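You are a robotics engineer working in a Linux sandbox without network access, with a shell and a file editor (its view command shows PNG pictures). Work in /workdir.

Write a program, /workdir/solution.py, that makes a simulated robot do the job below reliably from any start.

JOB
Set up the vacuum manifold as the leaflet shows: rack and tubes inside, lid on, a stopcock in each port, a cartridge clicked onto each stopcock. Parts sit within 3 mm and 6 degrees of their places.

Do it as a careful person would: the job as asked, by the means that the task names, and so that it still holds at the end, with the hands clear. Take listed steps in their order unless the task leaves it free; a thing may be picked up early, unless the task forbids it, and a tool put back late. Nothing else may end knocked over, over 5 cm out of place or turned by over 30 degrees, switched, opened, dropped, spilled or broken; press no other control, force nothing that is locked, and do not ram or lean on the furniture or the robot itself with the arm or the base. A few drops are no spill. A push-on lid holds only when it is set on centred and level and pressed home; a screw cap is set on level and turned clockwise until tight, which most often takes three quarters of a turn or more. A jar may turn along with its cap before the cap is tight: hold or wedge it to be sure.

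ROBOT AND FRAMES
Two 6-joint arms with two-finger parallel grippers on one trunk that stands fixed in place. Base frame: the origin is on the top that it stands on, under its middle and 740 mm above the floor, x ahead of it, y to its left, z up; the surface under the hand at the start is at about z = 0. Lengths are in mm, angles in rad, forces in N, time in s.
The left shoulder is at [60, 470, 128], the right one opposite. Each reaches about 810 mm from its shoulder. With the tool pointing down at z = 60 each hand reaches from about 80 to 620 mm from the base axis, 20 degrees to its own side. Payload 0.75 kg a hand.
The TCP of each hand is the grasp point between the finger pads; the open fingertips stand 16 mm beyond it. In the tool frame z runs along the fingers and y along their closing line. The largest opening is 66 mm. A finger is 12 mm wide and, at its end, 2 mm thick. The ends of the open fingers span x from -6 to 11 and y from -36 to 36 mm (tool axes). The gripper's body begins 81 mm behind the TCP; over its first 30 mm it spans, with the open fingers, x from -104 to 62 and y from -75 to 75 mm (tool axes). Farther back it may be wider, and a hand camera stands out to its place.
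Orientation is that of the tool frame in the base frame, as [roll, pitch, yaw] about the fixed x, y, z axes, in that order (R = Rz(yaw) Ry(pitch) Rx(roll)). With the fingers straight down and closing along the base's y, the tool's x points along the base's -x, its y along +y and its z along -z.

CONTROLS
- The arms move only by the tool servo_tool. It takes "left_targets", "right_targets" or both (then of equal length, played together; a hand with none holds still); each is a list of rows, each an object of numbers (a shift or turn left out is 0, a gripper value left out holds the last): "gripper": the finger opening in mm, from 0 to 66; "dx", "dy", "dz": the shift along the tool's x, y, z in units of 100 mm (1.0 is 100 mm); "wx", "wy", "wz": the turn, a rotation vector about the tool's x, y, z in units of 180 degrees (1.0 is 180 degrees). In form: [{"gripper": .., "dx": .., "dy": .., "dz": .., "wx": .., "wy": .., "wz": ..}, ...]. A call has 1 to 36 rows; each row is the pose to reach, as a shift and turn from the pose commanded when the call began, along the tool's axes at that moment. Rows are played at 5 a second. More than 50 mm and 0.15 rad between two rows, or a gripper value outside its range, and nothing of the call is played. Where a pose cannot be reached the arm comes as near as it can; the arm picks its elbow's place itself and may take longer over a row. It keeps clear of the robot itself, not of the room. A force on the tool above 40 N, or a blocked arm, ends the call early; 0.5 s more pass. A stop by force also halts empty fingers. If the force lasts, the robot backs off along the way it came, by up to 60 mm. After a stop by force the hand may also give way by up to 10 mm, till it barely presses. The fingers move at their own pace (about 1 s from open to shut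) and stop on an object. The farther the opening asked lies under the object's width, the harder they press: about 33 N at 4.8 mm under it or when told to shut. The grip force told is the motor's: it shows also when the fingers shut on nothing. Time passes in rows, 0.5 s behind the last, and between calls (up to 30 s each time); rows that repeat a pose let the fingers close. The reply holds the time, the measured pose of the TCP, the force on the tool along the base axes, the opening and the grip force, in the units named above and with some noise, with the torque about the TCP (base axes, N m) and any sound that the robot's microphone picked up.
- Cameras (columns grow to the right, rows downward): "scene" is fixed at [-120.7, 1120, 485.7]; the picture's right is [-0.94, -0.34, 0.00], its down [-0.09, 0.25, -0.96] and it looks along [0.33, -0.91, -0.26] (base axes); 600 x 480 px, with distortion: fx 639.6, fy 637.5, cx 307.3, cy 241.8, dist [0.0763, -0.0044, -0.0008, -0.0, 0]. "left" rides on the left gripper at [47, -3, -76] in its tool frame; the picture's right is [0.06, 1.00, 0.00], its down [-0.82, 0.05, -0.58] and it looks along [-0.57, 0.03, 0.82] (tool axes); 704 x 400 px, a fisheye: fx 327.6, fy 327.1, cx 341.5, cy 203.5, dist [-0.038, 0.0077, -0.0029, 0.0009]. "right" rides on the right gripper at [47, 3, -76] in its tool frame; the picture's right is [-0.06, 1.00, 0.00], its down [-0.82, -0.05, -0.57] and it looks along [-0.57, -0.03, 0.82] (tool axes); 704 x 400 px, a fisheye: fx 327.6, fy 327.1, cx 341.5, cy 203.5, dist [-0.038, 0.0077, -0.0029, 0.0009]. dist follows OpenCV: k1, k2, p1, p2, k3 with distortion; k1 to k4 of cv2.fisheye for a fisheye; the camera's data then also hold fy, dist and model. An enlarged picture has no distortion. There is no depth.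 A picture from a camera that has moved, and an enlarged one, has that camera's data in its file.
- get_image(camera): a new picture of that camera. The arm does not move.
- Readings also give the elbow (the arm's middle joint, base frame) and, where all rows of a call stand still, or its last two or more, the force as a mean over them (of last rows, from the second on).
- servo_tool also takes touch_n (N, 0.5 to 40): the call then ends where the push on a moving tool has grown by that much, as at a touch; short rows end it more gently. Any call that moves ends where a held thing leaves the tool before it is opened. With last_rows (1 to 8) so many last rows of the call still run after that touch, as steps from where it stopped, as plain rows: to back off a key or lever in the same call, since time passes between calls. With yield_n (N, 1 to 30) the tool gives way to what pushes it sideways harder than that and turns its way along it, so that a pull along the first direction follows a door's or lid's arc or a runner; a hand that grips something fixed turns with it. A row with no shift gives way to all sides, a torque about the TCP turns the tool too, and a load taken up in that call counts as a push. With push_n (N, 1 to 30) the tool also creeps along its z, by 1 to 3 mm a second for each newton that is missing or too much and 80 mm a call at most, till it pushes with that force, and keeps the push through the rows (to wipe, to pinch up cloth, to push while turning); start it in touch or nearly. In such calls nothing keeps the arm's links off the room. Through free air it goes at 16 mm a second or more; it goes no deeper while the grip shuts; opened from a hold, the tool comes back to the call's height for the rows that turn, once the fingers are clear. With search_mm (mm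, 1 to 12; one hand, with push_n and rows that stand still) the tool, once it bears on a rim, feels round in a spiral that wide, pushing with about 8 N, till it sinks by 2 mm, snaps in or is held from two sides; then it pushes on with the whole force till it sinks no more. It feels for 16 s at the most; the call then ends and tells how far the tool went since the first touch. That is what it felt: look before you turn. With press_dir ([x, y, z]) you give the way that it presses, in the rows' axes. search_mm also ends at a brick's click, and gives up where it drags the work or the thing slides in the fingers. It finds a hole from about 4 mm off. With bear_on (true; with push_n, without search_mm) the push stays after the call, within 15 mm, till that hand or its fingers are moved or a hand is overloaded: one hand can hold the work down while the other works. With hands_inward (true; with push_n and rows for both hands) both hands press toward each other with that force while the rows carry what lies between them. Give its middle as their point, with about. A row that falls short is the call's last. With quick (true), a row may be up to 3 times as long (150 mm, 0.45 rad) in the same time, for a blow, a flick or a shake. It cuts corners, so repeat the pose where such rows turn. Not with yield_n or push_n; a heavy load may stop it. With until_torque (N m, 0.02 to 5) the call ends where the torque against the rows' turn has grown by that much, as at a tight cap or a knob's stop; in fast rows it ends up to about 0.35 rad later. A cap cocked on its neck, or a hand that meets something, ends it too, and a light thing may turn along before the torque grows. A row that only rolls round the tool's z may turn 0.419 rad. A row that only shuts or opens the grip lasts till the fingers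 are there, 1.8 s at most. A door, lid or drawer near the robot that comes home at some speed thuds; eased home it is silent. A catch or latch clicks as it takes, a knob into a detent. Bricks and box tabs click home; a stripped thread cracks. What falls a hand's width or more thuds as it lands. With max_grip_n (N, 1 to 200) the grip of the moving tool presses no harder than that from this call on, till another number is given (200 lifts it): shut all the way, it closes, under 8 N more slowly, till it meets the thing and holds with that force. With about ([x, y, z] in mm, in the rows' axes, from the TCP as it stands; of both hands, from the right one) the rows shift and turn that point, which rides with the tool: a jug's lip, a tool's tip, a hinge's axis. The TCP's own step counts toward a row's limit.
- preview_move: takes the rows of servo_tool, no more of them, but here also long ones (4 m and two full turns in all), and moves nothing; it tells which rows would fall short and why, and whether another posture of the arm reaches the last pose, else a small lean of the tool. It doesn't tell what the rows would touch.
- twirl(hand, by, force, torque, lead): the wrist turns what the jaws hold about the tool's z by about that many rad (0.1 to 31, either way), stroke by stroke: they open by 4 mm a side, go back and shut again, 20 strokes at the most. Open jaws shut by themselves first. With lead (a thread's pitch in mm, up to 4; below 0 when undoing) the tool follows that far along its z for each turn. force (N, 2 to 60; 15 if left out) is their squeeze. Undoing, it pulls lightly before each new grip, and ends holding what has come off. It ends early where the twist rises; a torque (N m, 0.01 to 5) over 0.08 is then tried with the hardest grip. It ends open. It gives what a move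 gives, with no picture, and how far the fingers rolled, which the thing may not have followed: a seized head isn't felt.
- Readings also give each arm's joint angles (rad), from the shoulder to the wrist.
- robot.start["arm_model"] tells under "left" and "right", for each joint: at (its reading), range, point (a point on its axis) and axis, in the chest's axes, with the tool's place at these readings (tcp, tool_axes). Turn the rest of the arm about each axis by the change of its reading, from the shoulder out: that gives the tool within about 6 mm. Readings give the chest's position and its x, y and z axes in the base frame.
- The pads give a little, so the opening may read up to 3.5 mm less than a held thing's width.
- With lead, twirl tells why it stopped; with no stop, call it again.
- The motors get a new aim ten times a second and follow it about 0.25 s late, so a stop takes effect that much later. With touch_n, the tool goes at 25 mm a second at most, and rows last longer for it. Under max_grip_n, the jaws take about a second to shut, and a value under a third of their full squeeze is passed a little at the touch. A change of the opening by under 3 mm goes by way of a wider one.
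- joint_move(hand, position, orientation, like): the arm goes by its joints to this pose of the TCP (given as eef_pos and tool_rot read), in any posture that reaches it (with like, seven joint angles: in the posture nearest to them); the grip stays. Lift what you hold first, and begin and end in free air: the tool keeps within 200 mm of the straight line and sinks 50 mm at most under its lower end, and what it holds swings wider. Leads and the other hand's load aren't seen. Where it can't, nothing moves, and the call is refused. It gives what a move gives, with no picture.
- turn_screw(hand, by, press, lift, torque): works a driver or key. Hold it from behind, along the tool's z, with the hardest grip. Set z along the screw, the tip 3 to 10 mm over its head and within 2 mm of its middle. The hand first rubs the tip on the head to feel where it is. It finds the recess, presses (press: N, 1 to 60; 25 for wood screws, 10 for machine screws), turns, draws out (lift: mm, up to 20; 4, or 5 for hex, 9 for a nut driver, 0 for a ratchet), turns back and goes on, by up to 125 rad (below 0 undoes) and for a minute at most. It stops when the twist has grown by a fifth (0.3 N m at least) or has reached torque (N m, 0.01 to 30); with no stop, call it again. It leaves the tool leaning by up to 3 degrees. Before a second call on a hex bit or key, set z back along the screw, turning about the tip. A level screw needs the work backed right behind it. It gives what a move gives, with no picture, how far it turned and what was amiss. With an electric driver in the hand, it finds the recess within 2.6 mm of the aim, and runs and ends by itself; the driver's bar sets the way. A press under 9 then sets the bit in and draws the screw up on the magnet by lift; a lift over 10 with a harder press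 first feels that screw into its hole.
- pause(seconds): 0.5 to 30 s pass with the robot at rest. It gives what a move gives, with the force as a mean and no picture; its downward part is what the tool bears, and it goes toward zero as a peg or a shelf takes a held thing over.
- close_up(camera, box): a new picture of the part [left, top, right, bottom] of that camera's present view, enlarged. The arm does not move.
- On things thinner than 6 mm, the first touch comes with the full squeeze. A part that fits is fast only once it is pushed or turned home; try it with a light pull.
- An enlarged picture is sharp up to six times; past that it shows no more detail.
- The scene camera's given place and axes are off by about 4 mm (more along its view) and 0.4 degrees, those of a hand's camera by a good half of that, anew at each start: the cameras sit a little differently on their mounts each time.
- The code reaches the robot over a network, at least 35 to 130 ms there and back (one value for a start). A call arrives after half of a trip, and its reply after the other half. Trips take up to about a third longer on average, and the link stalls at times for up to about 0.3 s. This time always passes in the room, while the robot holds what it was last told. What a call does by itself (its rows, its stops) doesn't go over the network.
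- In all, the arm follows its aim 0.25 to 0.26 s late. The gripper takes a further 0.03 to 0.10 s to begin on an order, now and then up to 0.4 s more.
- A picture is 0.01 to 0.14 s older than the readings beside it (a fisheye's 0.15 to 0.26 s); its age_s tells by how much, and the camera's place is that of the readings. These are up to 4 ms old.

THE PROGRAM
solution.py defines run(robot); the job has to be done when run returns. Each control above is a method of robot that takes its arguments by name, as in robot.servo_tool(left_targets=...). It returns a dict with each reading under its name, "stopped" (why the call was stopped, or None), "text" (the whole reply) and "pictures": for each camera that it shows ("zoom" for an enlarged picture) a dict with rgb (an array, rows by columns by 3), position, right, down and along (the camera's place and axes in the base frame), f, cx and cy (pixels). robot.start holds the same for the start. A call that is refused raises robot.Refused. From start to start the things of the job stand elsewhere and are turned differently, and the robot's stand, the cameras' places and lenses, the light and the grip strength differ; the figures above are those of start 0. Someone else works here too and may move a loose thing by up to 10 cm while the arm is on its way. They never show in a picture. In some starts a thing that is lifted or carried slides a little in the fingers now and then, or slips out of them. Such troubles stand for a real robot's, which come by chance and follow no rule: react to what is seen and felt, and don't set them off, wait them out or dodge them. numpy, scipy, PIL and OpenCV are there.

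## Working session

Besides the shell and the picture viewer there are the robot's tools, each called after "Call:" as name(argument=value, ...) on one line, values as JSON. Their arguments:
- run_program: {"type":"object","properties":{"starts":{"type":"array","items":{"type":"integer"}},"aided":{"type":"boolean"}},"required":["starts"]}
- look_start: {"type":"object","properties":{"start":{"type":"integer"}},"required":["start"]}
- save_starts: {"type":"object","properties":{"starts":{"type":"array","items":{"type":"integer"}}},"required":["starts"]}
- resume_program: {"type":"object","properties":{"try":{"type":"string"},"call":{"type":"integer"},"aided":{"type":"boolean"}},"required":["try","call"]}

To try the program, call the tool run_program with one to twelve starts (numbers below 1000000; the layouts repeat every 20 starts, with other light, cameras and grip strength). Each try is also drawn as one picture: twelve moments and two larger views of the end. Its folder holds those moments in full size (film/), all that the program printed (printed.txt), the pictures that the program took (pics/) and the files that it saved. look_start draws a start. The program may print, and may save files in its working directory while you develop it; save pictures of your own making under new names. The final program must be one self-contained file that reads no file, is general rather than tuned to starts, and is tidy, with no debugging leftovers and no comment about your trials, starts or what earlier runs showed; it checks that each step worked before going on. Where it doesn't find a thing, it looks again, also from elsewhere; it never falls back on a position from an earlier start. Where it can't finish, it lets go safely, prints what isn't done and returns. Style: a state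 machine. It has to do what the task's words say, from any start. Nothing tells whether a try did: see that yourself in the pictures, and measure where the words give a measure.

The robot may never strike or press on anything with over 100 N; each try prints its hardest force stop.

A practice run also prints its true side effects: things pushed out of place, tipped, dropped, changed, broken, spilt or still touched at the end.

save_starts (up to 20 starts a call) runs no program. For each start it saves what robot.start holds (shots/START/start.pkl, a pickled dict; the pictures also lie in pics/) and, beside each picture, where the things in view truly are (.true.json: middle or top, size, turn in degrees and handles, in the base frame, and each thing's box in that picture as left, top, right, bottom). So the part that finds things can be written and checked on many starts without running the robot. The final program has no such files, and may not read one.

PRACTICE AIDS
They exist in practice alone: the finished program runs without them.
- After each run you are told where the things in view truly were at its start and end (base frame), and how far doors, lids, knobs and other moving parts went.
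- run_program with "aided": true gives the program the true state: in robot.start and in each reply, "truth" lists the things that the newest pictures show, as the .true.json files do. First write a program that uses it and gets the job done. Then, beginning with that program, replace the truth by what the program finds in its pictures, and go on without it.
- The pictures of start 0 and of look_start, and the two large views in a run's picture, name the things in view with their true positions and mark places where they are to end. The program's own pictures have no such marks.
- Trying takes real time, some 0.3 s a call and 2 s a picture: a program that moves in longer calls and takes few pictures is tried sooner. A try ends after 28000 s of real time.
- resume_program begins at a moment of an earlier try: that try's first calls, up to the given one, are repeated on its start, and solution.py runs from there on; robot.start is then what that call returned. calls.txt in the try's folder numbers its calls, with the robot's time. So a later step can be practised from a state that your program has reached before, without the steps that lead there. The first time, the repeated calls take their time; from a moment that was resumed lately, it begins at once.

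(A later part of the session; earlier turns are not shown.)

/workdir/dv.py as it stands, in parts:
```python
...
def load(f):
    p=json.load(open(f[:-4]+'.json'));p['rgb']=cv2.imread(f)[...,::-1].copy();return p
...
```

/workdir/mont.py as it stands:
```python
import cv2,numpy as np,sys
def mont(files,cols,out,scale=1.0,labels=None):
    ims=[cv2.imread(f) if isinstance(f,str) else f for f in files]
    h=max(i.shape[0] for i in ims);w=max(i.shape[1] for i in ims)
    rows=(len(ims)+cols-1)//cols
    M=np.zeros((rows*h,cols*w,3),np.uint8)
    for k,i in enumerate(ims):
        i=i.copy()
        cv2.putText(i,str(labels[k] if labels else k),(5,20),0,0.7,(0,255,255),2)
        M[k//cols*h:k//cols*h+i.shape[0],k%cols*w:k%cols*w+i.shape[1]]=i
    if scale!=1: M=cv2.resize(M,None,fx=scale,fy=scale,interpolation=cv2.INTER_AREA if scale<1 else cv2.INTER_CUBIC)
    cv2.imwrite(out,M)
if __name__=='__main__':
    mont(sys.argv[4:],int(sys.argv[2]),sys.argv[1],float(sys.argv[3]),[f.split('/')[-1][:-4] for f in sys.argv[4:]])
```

View /workdir/v/a.png

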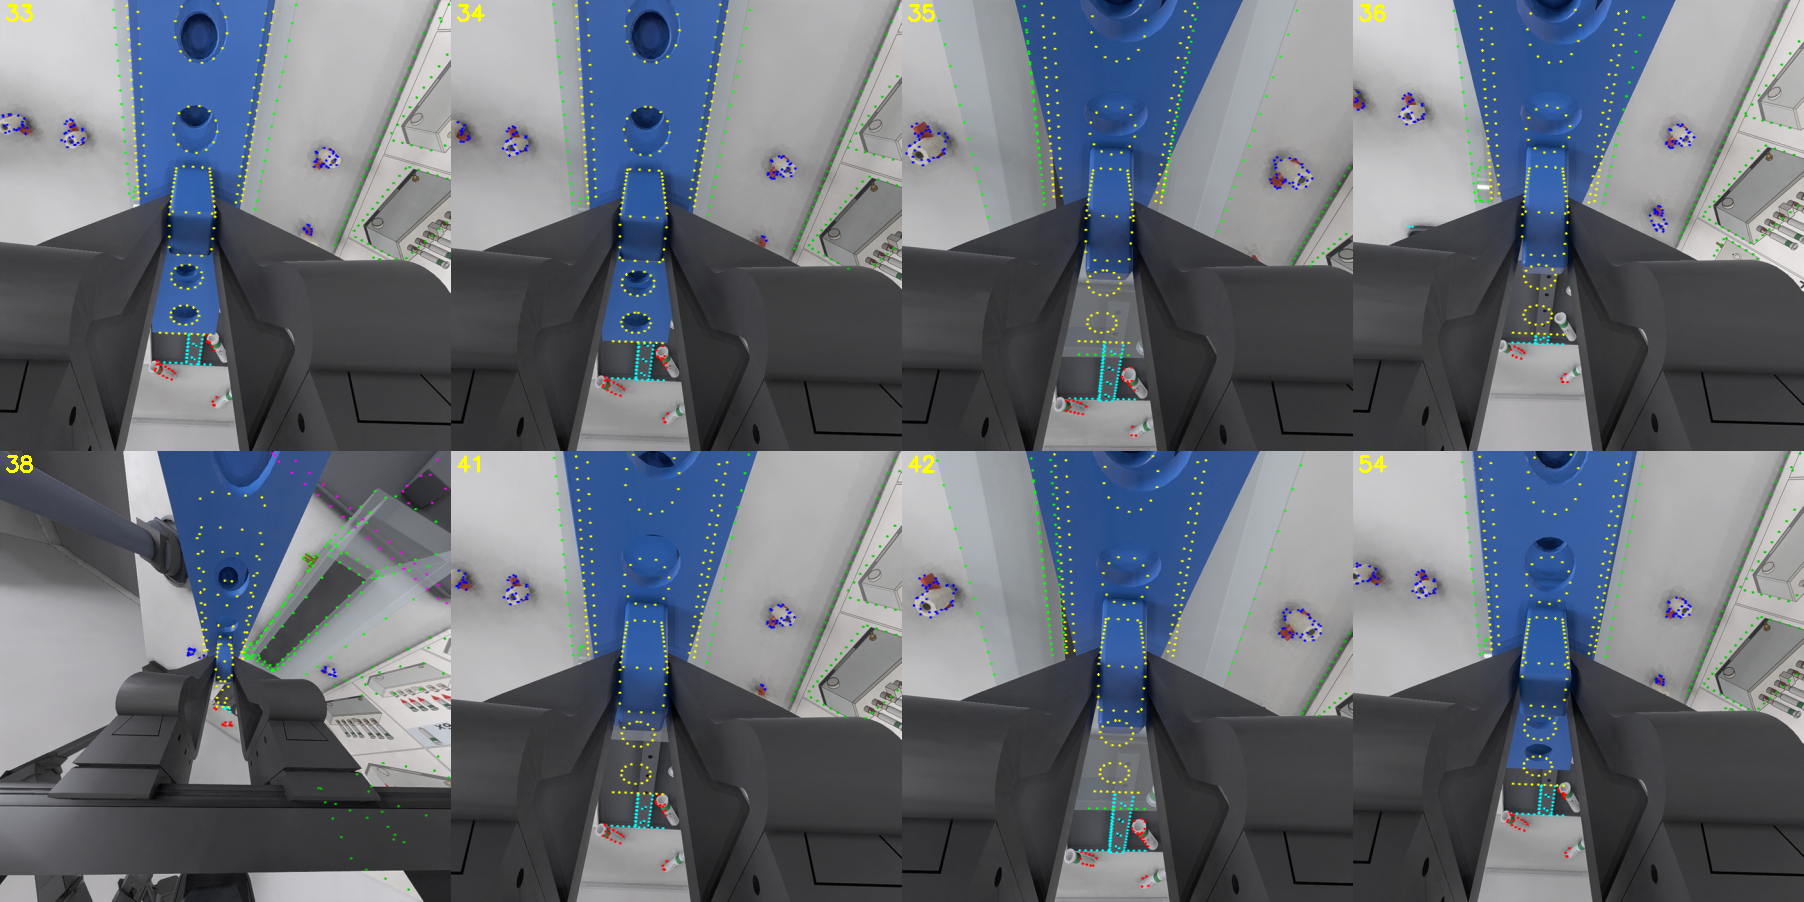

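```bash
cd /workdir && cat replay.py; sed -n '/^class Recorder/,$p' dv.py; python - <<'EOT'
import pickle
t=pickle.load(open('/workdir/runs/041_start205/st/t034.pkl','rb'));print(t[:2])
EOT
```

```text
"replays the survey and search pictures of a run through the present vision code"
from harness import *
import re
class R: notes=[];n=0;root=None;save=lambda *a:0
def replay(run,verbose=False,each=None):
    lines=[l.split() for l in open(f'runs/{run}/log.txt') if re.match(r'c\d+ p\d+',l)];states={}
    for a,b in zip(lines,lines[1:]):
        if a[3]=='approach': break
        for i in range(int(a[1][1:]),int(b[1][1:])): states[i]=a[3]
    N=len(glob.glob(f'runs/{run}/st/p*.pkl'));fs=sorted(glob.glob(f'/workdir/runs/{run}/pics/*zoom.png'))
    job=Job(Fake(int(run.split('start')[1])));w=job.world;Recorder.me=R;when={};tally=Counter()
    for i,name in states.items():
        old=restore(f'/workdir/runs/{run}/st/p{i:03d}.pkl')[1];a=job.arms[old.side=='right']
        a.optics=old.optics
        a.blur(np.diag(1.5*np.abs(old.reading-a.reading)*1e-6));a.gap=old.gap;R.notes.clear();p=load(fs[i-N]);pic=a.develop(p)
        if each: each(i,name,w,pic,p)
        if name=='survey': a.close_up=lambda *_:pic;job.hands.scan(a)
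        else: w.update(pic,w.all('tank')*(name=='inspect'),380)
        for k in BIG:
            if w.the(k): when.setdefault(k,i)
        tally.update(n[:2]+('+' if '+' in n else '-') for n in R.notes)
        if verbose: print(i,name,' '.join(R.notes))
    print(run,list(when.values()),[len(w.all(k)) for k in MARKS],' '.join(f"{k}{tally[k+'+']}/{tally[k+'-']}" for k in('le','tT','pT','ta','li','ra','st','ca')),flush=True)
    return job
if __name__=='__main__':
    for r in sys.argv[1:]:
        if r!='v': replay(r if '_' in r else '032_start'+r,'v' in sys.argv)
class Recorder:
    "dev only: saves the world before each picture is used, so that the vision can be replayed offline"
    def __init__(s,h,root=None):
        s.n=0;os.makedirs('st',exist_ok=True);s.root=root or h
        Recorder.me=s
    def save(s,name,obj):
        class P(pickle.Pickler):
            def persistent_id(self,o): return 'robot' if hasattr(o,'servo_tool') else None
        with open(f'st/{name}.pkl','wb') as f: P(f).dump(obj)
def restore(f,robot=None):
    class U(pickle.Unpickler):
        def persistent_load(self,i): return robot
    out=U(open(f,'rb')).load()
    (out[0] if isinstance(out,tuple) else out).world.__dict__.setdefault('seams',{0:[744],-90:[638]})
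    for t in (out[0] if isinstance(out,tuple) else out).world.nodes:
        if isinstance(t,Arm) and not hasattr(t,'waves'): t.waves={}
        if isinstance(t,Thing): t.solids,t.box=SHAPES[t.kind],bounds(t.kind);t.__dict__.setdefault('settled',False)
    return out
_develop=Arm.develop
def _dev(self,data):
    r=getattr(Recorder,'me',None)
    if r: r.save(f'p{r.n:03d}',(r.root,self));r.n+=1
    return _develop(self,data)
Arm.develop=_dev
def shot(run,i):
    "the state just before picture i, and that picture"
    root,a=restore(f'/workdir/runs/{run}/st/p{i:03d}.pkl');p=load(sorted(glob.glob(f'/workdir/runs/{run}/pics/*zoom.png'))[i-len(glob.glob(f'/workdir/runs/{run}/st/p*.pkl'))])
    return root,a,p,a.develop(p)
[{'name': 'vacuum tank', 'centre': [280.0, 8.0, 61.0], 'size': [224.0, 112.0, 121.0], 'yaw': -89.0, 'tilt': 0, 'foot_top_z': [0.0, 121.0]}, {'name': 'collection rack', 'centre': [290.0, 12.0, 177.0], 'size': [198.0, 66.0, 96.0], 'yaw': -89.0, 'tilt': 1, 'foot_top_z': [128.0, 227.0]}]
```

```bash
cd /workdir; ls; wc -l src/*; ls runs | tail -20
```

```text
__pycache__
alltrue.py
an1.py
an2.py
an3.py
an4.py
an5.py
an6.py
an7.py
an8.py
an9.py
build.py
bun.py
bun2.py
calib1.pkl
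collect.py
dev_solution.py
disc.py
disc.sh
disc2.py
dry.py
dv.py
endview.py
ev.py
final.py
gather.py
good_038.py
harness.py
hist.py
idsA.pkl
idsB.pkl
idsC.pkl
idsee.py
idset.py
idset2.py
idtest.py
inhand.py
lib.py
m1.py
m2.py
m3.py
m4.py
m5.py
meas.py
mont.py
orth.py
pics
picsee.py
q.py
q2.py
replay.py
runs
see.py
shots
slides.py
snap
snap.sh
solution.py
src
src_bak1
src_bak2
src_bak3
start0
sub.py
summ.sh
t1.py
t10.py
t11.py
t12.py
t13.py
t14.py
t15.py
t16.py
t17.py
t18.py
t19.py
t2.py
t20.py
t21.py
t3.py
t4.py
t5.py
t6.py
t7.py
t8.py
t9.py
tidy1.py
v
views.pkl
vis.py
wall.py
wall2.py
worlds
   224 src/a_geo.py
   131 src/b_mod.py
   168 src/c_vis.py
   136 src/d_filter.py
   188 src/e_arm.py
   376 src/f_world.py
   101 src/g_plan.py
   128 src/h_eye.py
   279 src/i_grasp.py
   384 src/j_job.py
     7 src/k_run.py
  2122 total
037_start133
037_start134
038_start200
038_start201
038_start202
038_start203
038_start215
038_start216
038_start217
038_start219
039_start202
040_start202
041_start202
041_start204
041_start205
041_start206
041_start207
041_start222
041_start234
041_start237
```

```bash
cd /workdir; cat src/j_job.py src/k_run.py
```

```text
# ---------------------------------------------------------------- the job

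WEIGHTS = {'rack': 1.2, 'lid': 2.}
PRESSES = {'lid': 18, 'stopcock': 14, 'cartridge': 16}
LIMITS = (.55, .65, .75, .85, np.inf)  # the misfit that is let pass, by how often the part has been righted


class Job:
    """The state machine: each state is a method that returns the next one."""

    def __init__(self, robot):
        self.robot, self.hands = robot, Hands(robot)
        self.world, self.arms = self.hands.world, self.hands.arms
        self.planner, self.count = Planner(self.world, self.arms), Counter()
        self.move, self.origin, self.free_height, self.stopping = None, None, 0, False

    def step(self, state):
        try:
            return state()
        except Exception as trouble:
            print(f'{state.__name__}: {trouble}')
            for arm in self.arms:
                arm.doubtful = True
            if self.tries(('trouble', self.progress()), 16):
                return self.recover
            return self.give_up if self.tries('last steps', 6) else self.report

    def tries(self, what, most):
        """Counts a try, and tells whether it is still allowed."""
        self.count[what] += 1
        return self.count[what] <= most

    def seated(self, *kinds):
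        return [part for part in self.world.things if part.kind in kinds and part.seat and part.seat.final]

    def progress(self):
        return len(self.seated(*SEATS))

    def lacking(self, kind):
        """Whether the next part of that kind, or what it goes on, has yet to be found."""
        none_left = len(self.world.all(kind)) == len(self.seated(kind))
        return none_left or self.world.missing(SEATS[kind][0]) or (kind in BIG and self.world.missing(kind))

    def amiss(self, part):
        """Whether a seated part should be righted."""
        rightings = self.count['right', part]
        return misfit(part, part.seat, True) > LIMITS[min(rightings, 4)] if part.settled else rightings < 3

    def aim(self, height, aside=(0, 0)):
        """The tool's pose that holds the part that high over its seat."""
        return self.move.seat.owner.pose @ pose((*aside, height)) @ self.move.goal @ inverse(self.move.part.local)

    def astray(self):
        """The step from the part's goal to where it is, in the axes of the seat's owner."""
        return between(self.move.goal, self.move.part.seen_from(self.move.seat.owner)[0])

    def mouth(self):
        """Points round the opening of the seat."""
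        seat, part = self.move.seat, self.move.part
        if part.kind in BIG and seat.final:
            return carry(seat.owner.pose, grid((-114, -57, 0, 57, 114), (-48, 48), (15, 122)))
        return carry(seat.pose @ pose(seat.depth * Z), grid((-24, -8, 8, 24), (-16, 0, 16), (-10, 1)))

    def look(self, margin=30, seat=False):
        """Looks at the part, and at its seat too if told; returns the things seen."""
        arm, part = self.move.arm, self.move.part
        points = np.r_[part.corners, self.mouth()] if seat else part.corners
        chief = (part, self.move.seat.owner) if seat else (part,)
        return self.world.update(arm.close_up(points, margin), chief)

    def holding(self):
        return -5 < self.move.arm.gap - self.move.width < 3

    # ------------------------------------------------------------ finding the things

    def begin(self):
        for arm in self.arms:
            self.hands.park(arm)
        return self.survey

    def survey(self):
        self.hands.survey()
        if self.world.clutter > LOW:
            unsure = self.hands.unseen.sum() > 60 or min(map(len, self.world.seams.values())) < 2
            most = 40 if any(map(self.world.missing, BIG)) else 18 * unsure
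            if self.tries(('first survey', self.hands.restarts), most):
                return self.survey
            self.world.clutter = LOW
        return self.search

    def search(self):
        visits, most = self.hands.visits, 3 + self.count['survey', self.progress()] // 2
        hints = [hint for hint in self.world.hints if len(visits(hint)) < most and self.world.missing(hint.kind)]
        if not hints:
            return self.choose
        hand = self.arms[1].pose[:3, 3]
        self.hands.examine(min(hints, key=lambda hint: 1000 * len(visits(hint)) + norm(hint.at - hand)))
        return self.search

    def inspect(self):
        """Views what has been put together so far."""
        shut = self.seated('lid')
        parts = self.seated('lid', 'stopcock', 'cartridge') if shut else self.seated('rack', 'tube')
        tank = self.world.all('tank')
        points = np.concatenate([carry(part.pose, part.box.corners[1::2] + Z) for part in parts or tank])
        self.world.update(self.hands.view(points, 270), parts + tank, 400)
        return self.choose

    # ------------------------------------------------------------ choosing the next move

    def choose(self):
        world, planner, progress = self.world, self.planner, self.progress()
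        self.move, planner.whim = None, 1.5 * self.count['trouble', progress]
        if self.stopping or not self.tries(('choose', progress), 70):
            return self.finish
        planner.take_stock()
        kind = next((kind for kind in SEATS if len(self.seated(kind)) < COUNTS[kind]), None)
        if kind and self.lacking(kind):
            return self.survey if self.tries(('survey', progress), 25) else self.finish
        rightings = sum(self.count['right', part] for part in self.seated('rack', 'cartridge'))
        if kind in (*BIG, None) and self.tries(('inspect', kind, rightings), 2):
            return self.inspect
        covered = self.seated('rack', 'tube') * len(self.seated('lid')) + self.seated('rack') * (kind == 'tube')
        covered += [part.seat.owner for part in self.seated('cartridge')]
        for part in self.seated(*SEATS):
            if part not in covered and self.amiss(part):
                self.move = planner.righting(part)
                if self.move:
                    return self.approach
                self.count['right', part] += 1
        if not kind:
            return self.finish
        self.move = planner.next_move(kind)
        if self.move:
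            return self.approach
        if world.missing(kind) and self.tries(('survey', progress), 8):
            return self.survey
        for part in set(world.all(kind)) - set(self.seated(kind)):
            self.hands.review(part)
        raise Trouble(f'no way to move a {kind}')

    # ------------------------------------------------------------ taking a part

    def approach(self):
        arm, part = self.move.arm, self.move.part
        before = part.pose
        self.hands.go(arm, [joints(arm.side, before @ self.move.grip @ pose(-BACK * Z))])
        if clearance(arm, arm.q[None], OPEN)[0, 0] > 5:
            arm.grip(OPEN)
        if part not in self.look(40) and part not in self.look(90):
            return self.miss
        change = between(before, part.pose)
        if norm(change[:3]) > 9 or norm(change[3:]) > 9 * DEG or (part.seat is self.move.seat and not self.amiss(part)):
            return self.choose
        arm.grip(self.move.opening)
        return self.close_in

    def miss(self):
        """The part does not show where it should: it is looked for from elsewhere."""
        part = self.move.part
        self.count['right', part] += part.settled
        self.hands.review(part)
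        raise Trouble(f'the {part.kind} did not show where it was')

    def close_in(self):
        arm, part = self.move.arm, self.move.part
        arm.glide(part.pose @ self.move.grip @ pose(-25 * Z), 6)
        if part not in self.look() and part not in self.look(70) and part.misses:
            raise Trouble(f'the {part.kind} is not in front of the fingers')
        return self.grasp

    def grasp(self):
        arm, part, grip = self.move.arm, self.move.part, self.move.grip
        arm.glide(part.pose @ grip, 2.5)
        if norm((arm.pose - part.pose @ grip)[:3, 3]) > 6:
            raise Trouble(f'the fingers did not get round the {part.kind}')
        arm.grip(0)
        if not self.holding():
            part.blur(loosely(part.kind, part.local, 3, 200 / part.box.size))
            raise Trouble(f'the fingers missed the {part.kind}')
        self.origin = part.seat or Seat(self.world.table, part.pose, 0, False)
        self.free_height, self.count['jam'], arm.clicked = part.pose[2, 3] + lift_of(part), 0, False
        arm.held, part.settled = part, False
        part.attach(arm, loosely(part.kind, inverse(grip), 1.3, 130 / part.box.size))
        ends = (place(grip, 10 * Z)[2] + np.array([[-8], [8]])) * grip[2, :3]  # the fingers centre these two points
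        slope = np.c_[[Y, Y], np.cross(ends, Y)]
        part.observe(arm, inverse(grip), slope.T @ slope / .4 ** 2)
        if part.seat is not self.move.seat:
            return self.lift
        self.count['right', part], self.count['in hand', part] = self.count['right', part] + 1, 0
        self.look(15, True)
        return self.right

    def lift(self):
        arm, part = self.move.arm, self.move.part
        arm.push = WEIGHTS.get(part.kind, 0) * Z
        arm.glide(pose(max(self.free_height - part.pose[2, 3], 0) * Z) @ arm.pose, 3)
        if part.seat:
            part.seat.owner.jostle()
        part.seat = None
        if not self.holding():
            raise Trouble(f'the {part.kind} slipped out')
        if part not in self.look(15):
            part.blur(loosely(part.kind, part.local, 2, 400 / part.box.size))
            self.look(50)
        return self.carry

    # ------------------------------------------------------------ seating it

    def carry(self):
        arm, part, planner = self.move.arm, self.move.part, self.planner
        wanted = [self.move.seat] + planner.free(part.kind) if self.count['jam'] < 9 and not self.stopping else []
        others = planner.free(part.kind, STATIONS) + [self.origin] + planner.spots(part)
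        self.move = replan(self.move, wanted + others) or self.move
        seat, seen = self.move.seat, []
        for glances in (2 * (part.kind in BIG) or self.count['jam'] > 0, 1):
            for _ in range(glances * (seat.depth > 0)):
                self.hands.glance(arm, self.aim(seat.depth + HOVER), self.mouth())
                seen += self.world.update(arm.close_up(self.mouth(), 30), [part, seat.owner])
            gone = seat.depth and seat.owner.misses and all(thing.base is not seat.owner.base for thing in seen)
            if glances and gone:
                return self.find_owner
            self.hands.go(arm, [joints(arm.side, self.aim(seat.depth + HOVER))])
            seen += self.look(15, True)
            if seat.owner in seen or not seat.depth:
                break
        return self.align if seat.depth else self.lay

    def find_owner(self):
        owner = self.move.seat.owner.base
        self.hands.lose(owner)
        while self.world.missing(owner.kind) and self.tries('find owner', 12):
            self.hands.survey()
        if self.world.missing(owner.kind):
            return self.give_up
        return self.carry

    def lay(self):
        self.move.arm.glide(self.aim(0), 2.5, 0)
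        return self.release

    def align(self):
        arm, seat = self.move.arm, self.move.seat
        arm.push = WEIGHTS.get(self.move.part.kind, 0) * Z
        self.free_height, arm.clicked = seat.pose[2, 3] + seat.depth + 12, False
        arm.glide(self.aim(seat.depth + 9), 2.5)
        self.look(8, True)
        return self.insert

    def insert(self):
        """Goes in by up to 10 mm, and on only if the part has passed the rim; later tries feel round a little."""
        arm, part, seat = self.move.arm, self.move.part, self.move.seat
        jams = self.count['jam']
        for peck in range(4 if jams else 1):
            aside = turned(Z, 2.1 * peck + 2.4 * jams)[:2, 0] * (peck > 0) * min(.8 + .2 * jams, 2)
            arm.glide(self.aim(seat.depth + 4, aside), 1.5)
            arm.glide(self.aim(max(seat.depth - 10, 0), aside), 1.3, 0)
            if self.astray()[2] > seat.depth - 4.5:
                arm.press(5)
                arm.ease()
            if self.astray()[2] < seat.depth - (1 if part.kind in MARKS and seat.final else 3):
                if seat.depth > 20:
                    arm.glide(self.aim(0), 3, 0)
                return self.press
        return self.jammed

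    def right(self):
        """Shifts and turns a part that is in its seat."""
        arm, part, seat = self.move.arm, self.move.part, self.move.seat
        step = twice(seat.owner.pose) @ offset(part, seat, True)
        arm.glide(nudged(part.pose, step) @ inverse(part.local), 1, 0)
        if part.clicked:
            seat.owner.blur(PLAY['stopcock'])
        self.move = self.move._replace(goal=home(part, seat))
        return self.press

    def press(self):
        arm, part, seat = self.move.arm, self.move.part, self.move.seat
        snaps, arm.push = seat.final and part.kind == 'cartridge', 0 * Z
        arm.press(PRESSES.get(part.kind, 4) if seat.final and not part.clicked else 4)
        if snaps and not (arm.clicked or part.clicked):
            arm.press(5)
        arm.ease()
        part.clicked |= snaps and arm.clicked
        seat.owner.jostle()
        self.look(8, True)
        if not part.clicked and (self.astray()[2] < -7 or norm(self.astray()[:2]) > 9):
            self.count['jam'] += 1
            raise Trouble(f'the {part.kind} has missed its seat')
        if not part.clicked and not sunk(part, seat):
            return self.jammed
        part.clicked = snaps and (part.clicked or not self.tries(('silent', part), 1))
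        if seat.final and not snaps and misfit(part, seat, True) > .45 and self.tries(('in hand', part), 2):
            return self.right
        return self.release

    def jammed(self):
        """The part bears on something: most times a new look from close by will do."""
        self.count['jam'] += 1
        print(f'the {self.move.part.kind} did not go in')
        if not self.count['jam'] % 3:
            raise Trouble('taking it out for a new approach')
        if self.astray()[2] < self.move.seat.depth - 10:
            self.move.arm.glide(pose((self.free_height - self.move.part.pose[2, 3]) * Z) @ self.move.arm.pose, 3)
        return self.align

    def release(self):
        arm, part, seat = self.move.arm, self.move.part, self.move.seat
        arm.push = 0 * Z
        arm.grip(self.move.width + 6)
        arm.held, part.seat = None, seat if seat.depth else None
        part.attach(seat.owner, loosely(part.kind, self.move.goal, 1, 60 / part.box.size) * (1 if seat.depth else 9))
        if part.clicked:
            part.reset(seat.owner, seat.local @ turned(Z, heading(part.local[:3, 0])), PLAY[part.kind])
            part.settled = True
        arm.back_off(self.move.width + 6)
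        return self.check

    def check(self):
        part, seat = self.move.part, self.move.seat
        seen = part in self.look(15, True) or part.settled or part in self.look(60, True)
        return self.choose if seen or (seat.depth and not part.misses) else self.miss

    # ------------------------------------------------------------ trouble, and the end

    def recover(self):
        arm = self.move.arm if self.move else None
        if arm and arm.held:
            arm.grip(0)
            if self.holding():
                self.count['jam'] += self.count['trouble', self.progress()] > 4
                return self.release if arm.held.clicked or arm.held.seat is self.move.seat else self.lift
            return self.dropped
        move, self.move = self.move, None
        if move and (arm.gap < move.width or move.part.distance(arm.pose[None, :3, 3]) < 30):
            arm.back_off(move.opening)
        return self.search if self.world.clutter == LOW else self.survey

    def dropped(self):
        """The part has left the fingers: if it was over its seat or its old place, it is looked for there first."""
        arm, part = self.move.arm, self.move.part
        arm.held, arm.push = None, 0 * Z
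        under = [seat for seat in (self.move.seat, self.origin) if norm((part.pose - seat.pose)[:2, 3]) < 8]
        if not under:
            self.hands.lose(part)
            return self.recover
        seat = under[0]
        part.reset(seat.owner, home(part, seat), loosely(part.kind, seat.local, 3, 300 / part.box.size))
        part.seat = seat if seat.depth else None
        arm.back_off(self.move.opening)
        return self.miss

    def give_up(self):
        """What is held is put back; then nothing more is begun."""
        self.stopping = True
        if self.move and self.move.arm.held and self.count['last steps'] < 4:
            return self.recover
        if self.move and self.move.arm.held:
            return self.set_down
        return self.finish

    def set_down(self):
        """Lowers the part straight onto what is under it."""
        arm = self.move.arm
        for _ in range(30):
            before = arm.pose[2, 3]
            arm.glide(pose(-15 * Z) @ arm.pose, 2, 0)
            if arm.pose[2, 3] > before - 6:
                break
        self.move = self.move._replace(seat=Seat(self.world.table, self.move.part.pose, 0, False))
        return self.release

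    def finish(self):
        for arm in self.arms:
            self.hands.park(arm)
        return self.report

    def report(self):
        for kind in SEATS:
            done = [part for part in self.seated(kind) if part.settled and misfit(part, part.seat, True) < 1]
            if len(done) < COUNTS[kind]:
                print(f'not done: {COUNTS[kind] - len(done)} of {COUNTS[kind]} {kind}(s) not seen in place')


def run(robot):
    job = Job(robot)
    state = job.begin
    while state:
        state = job.step(state)
```

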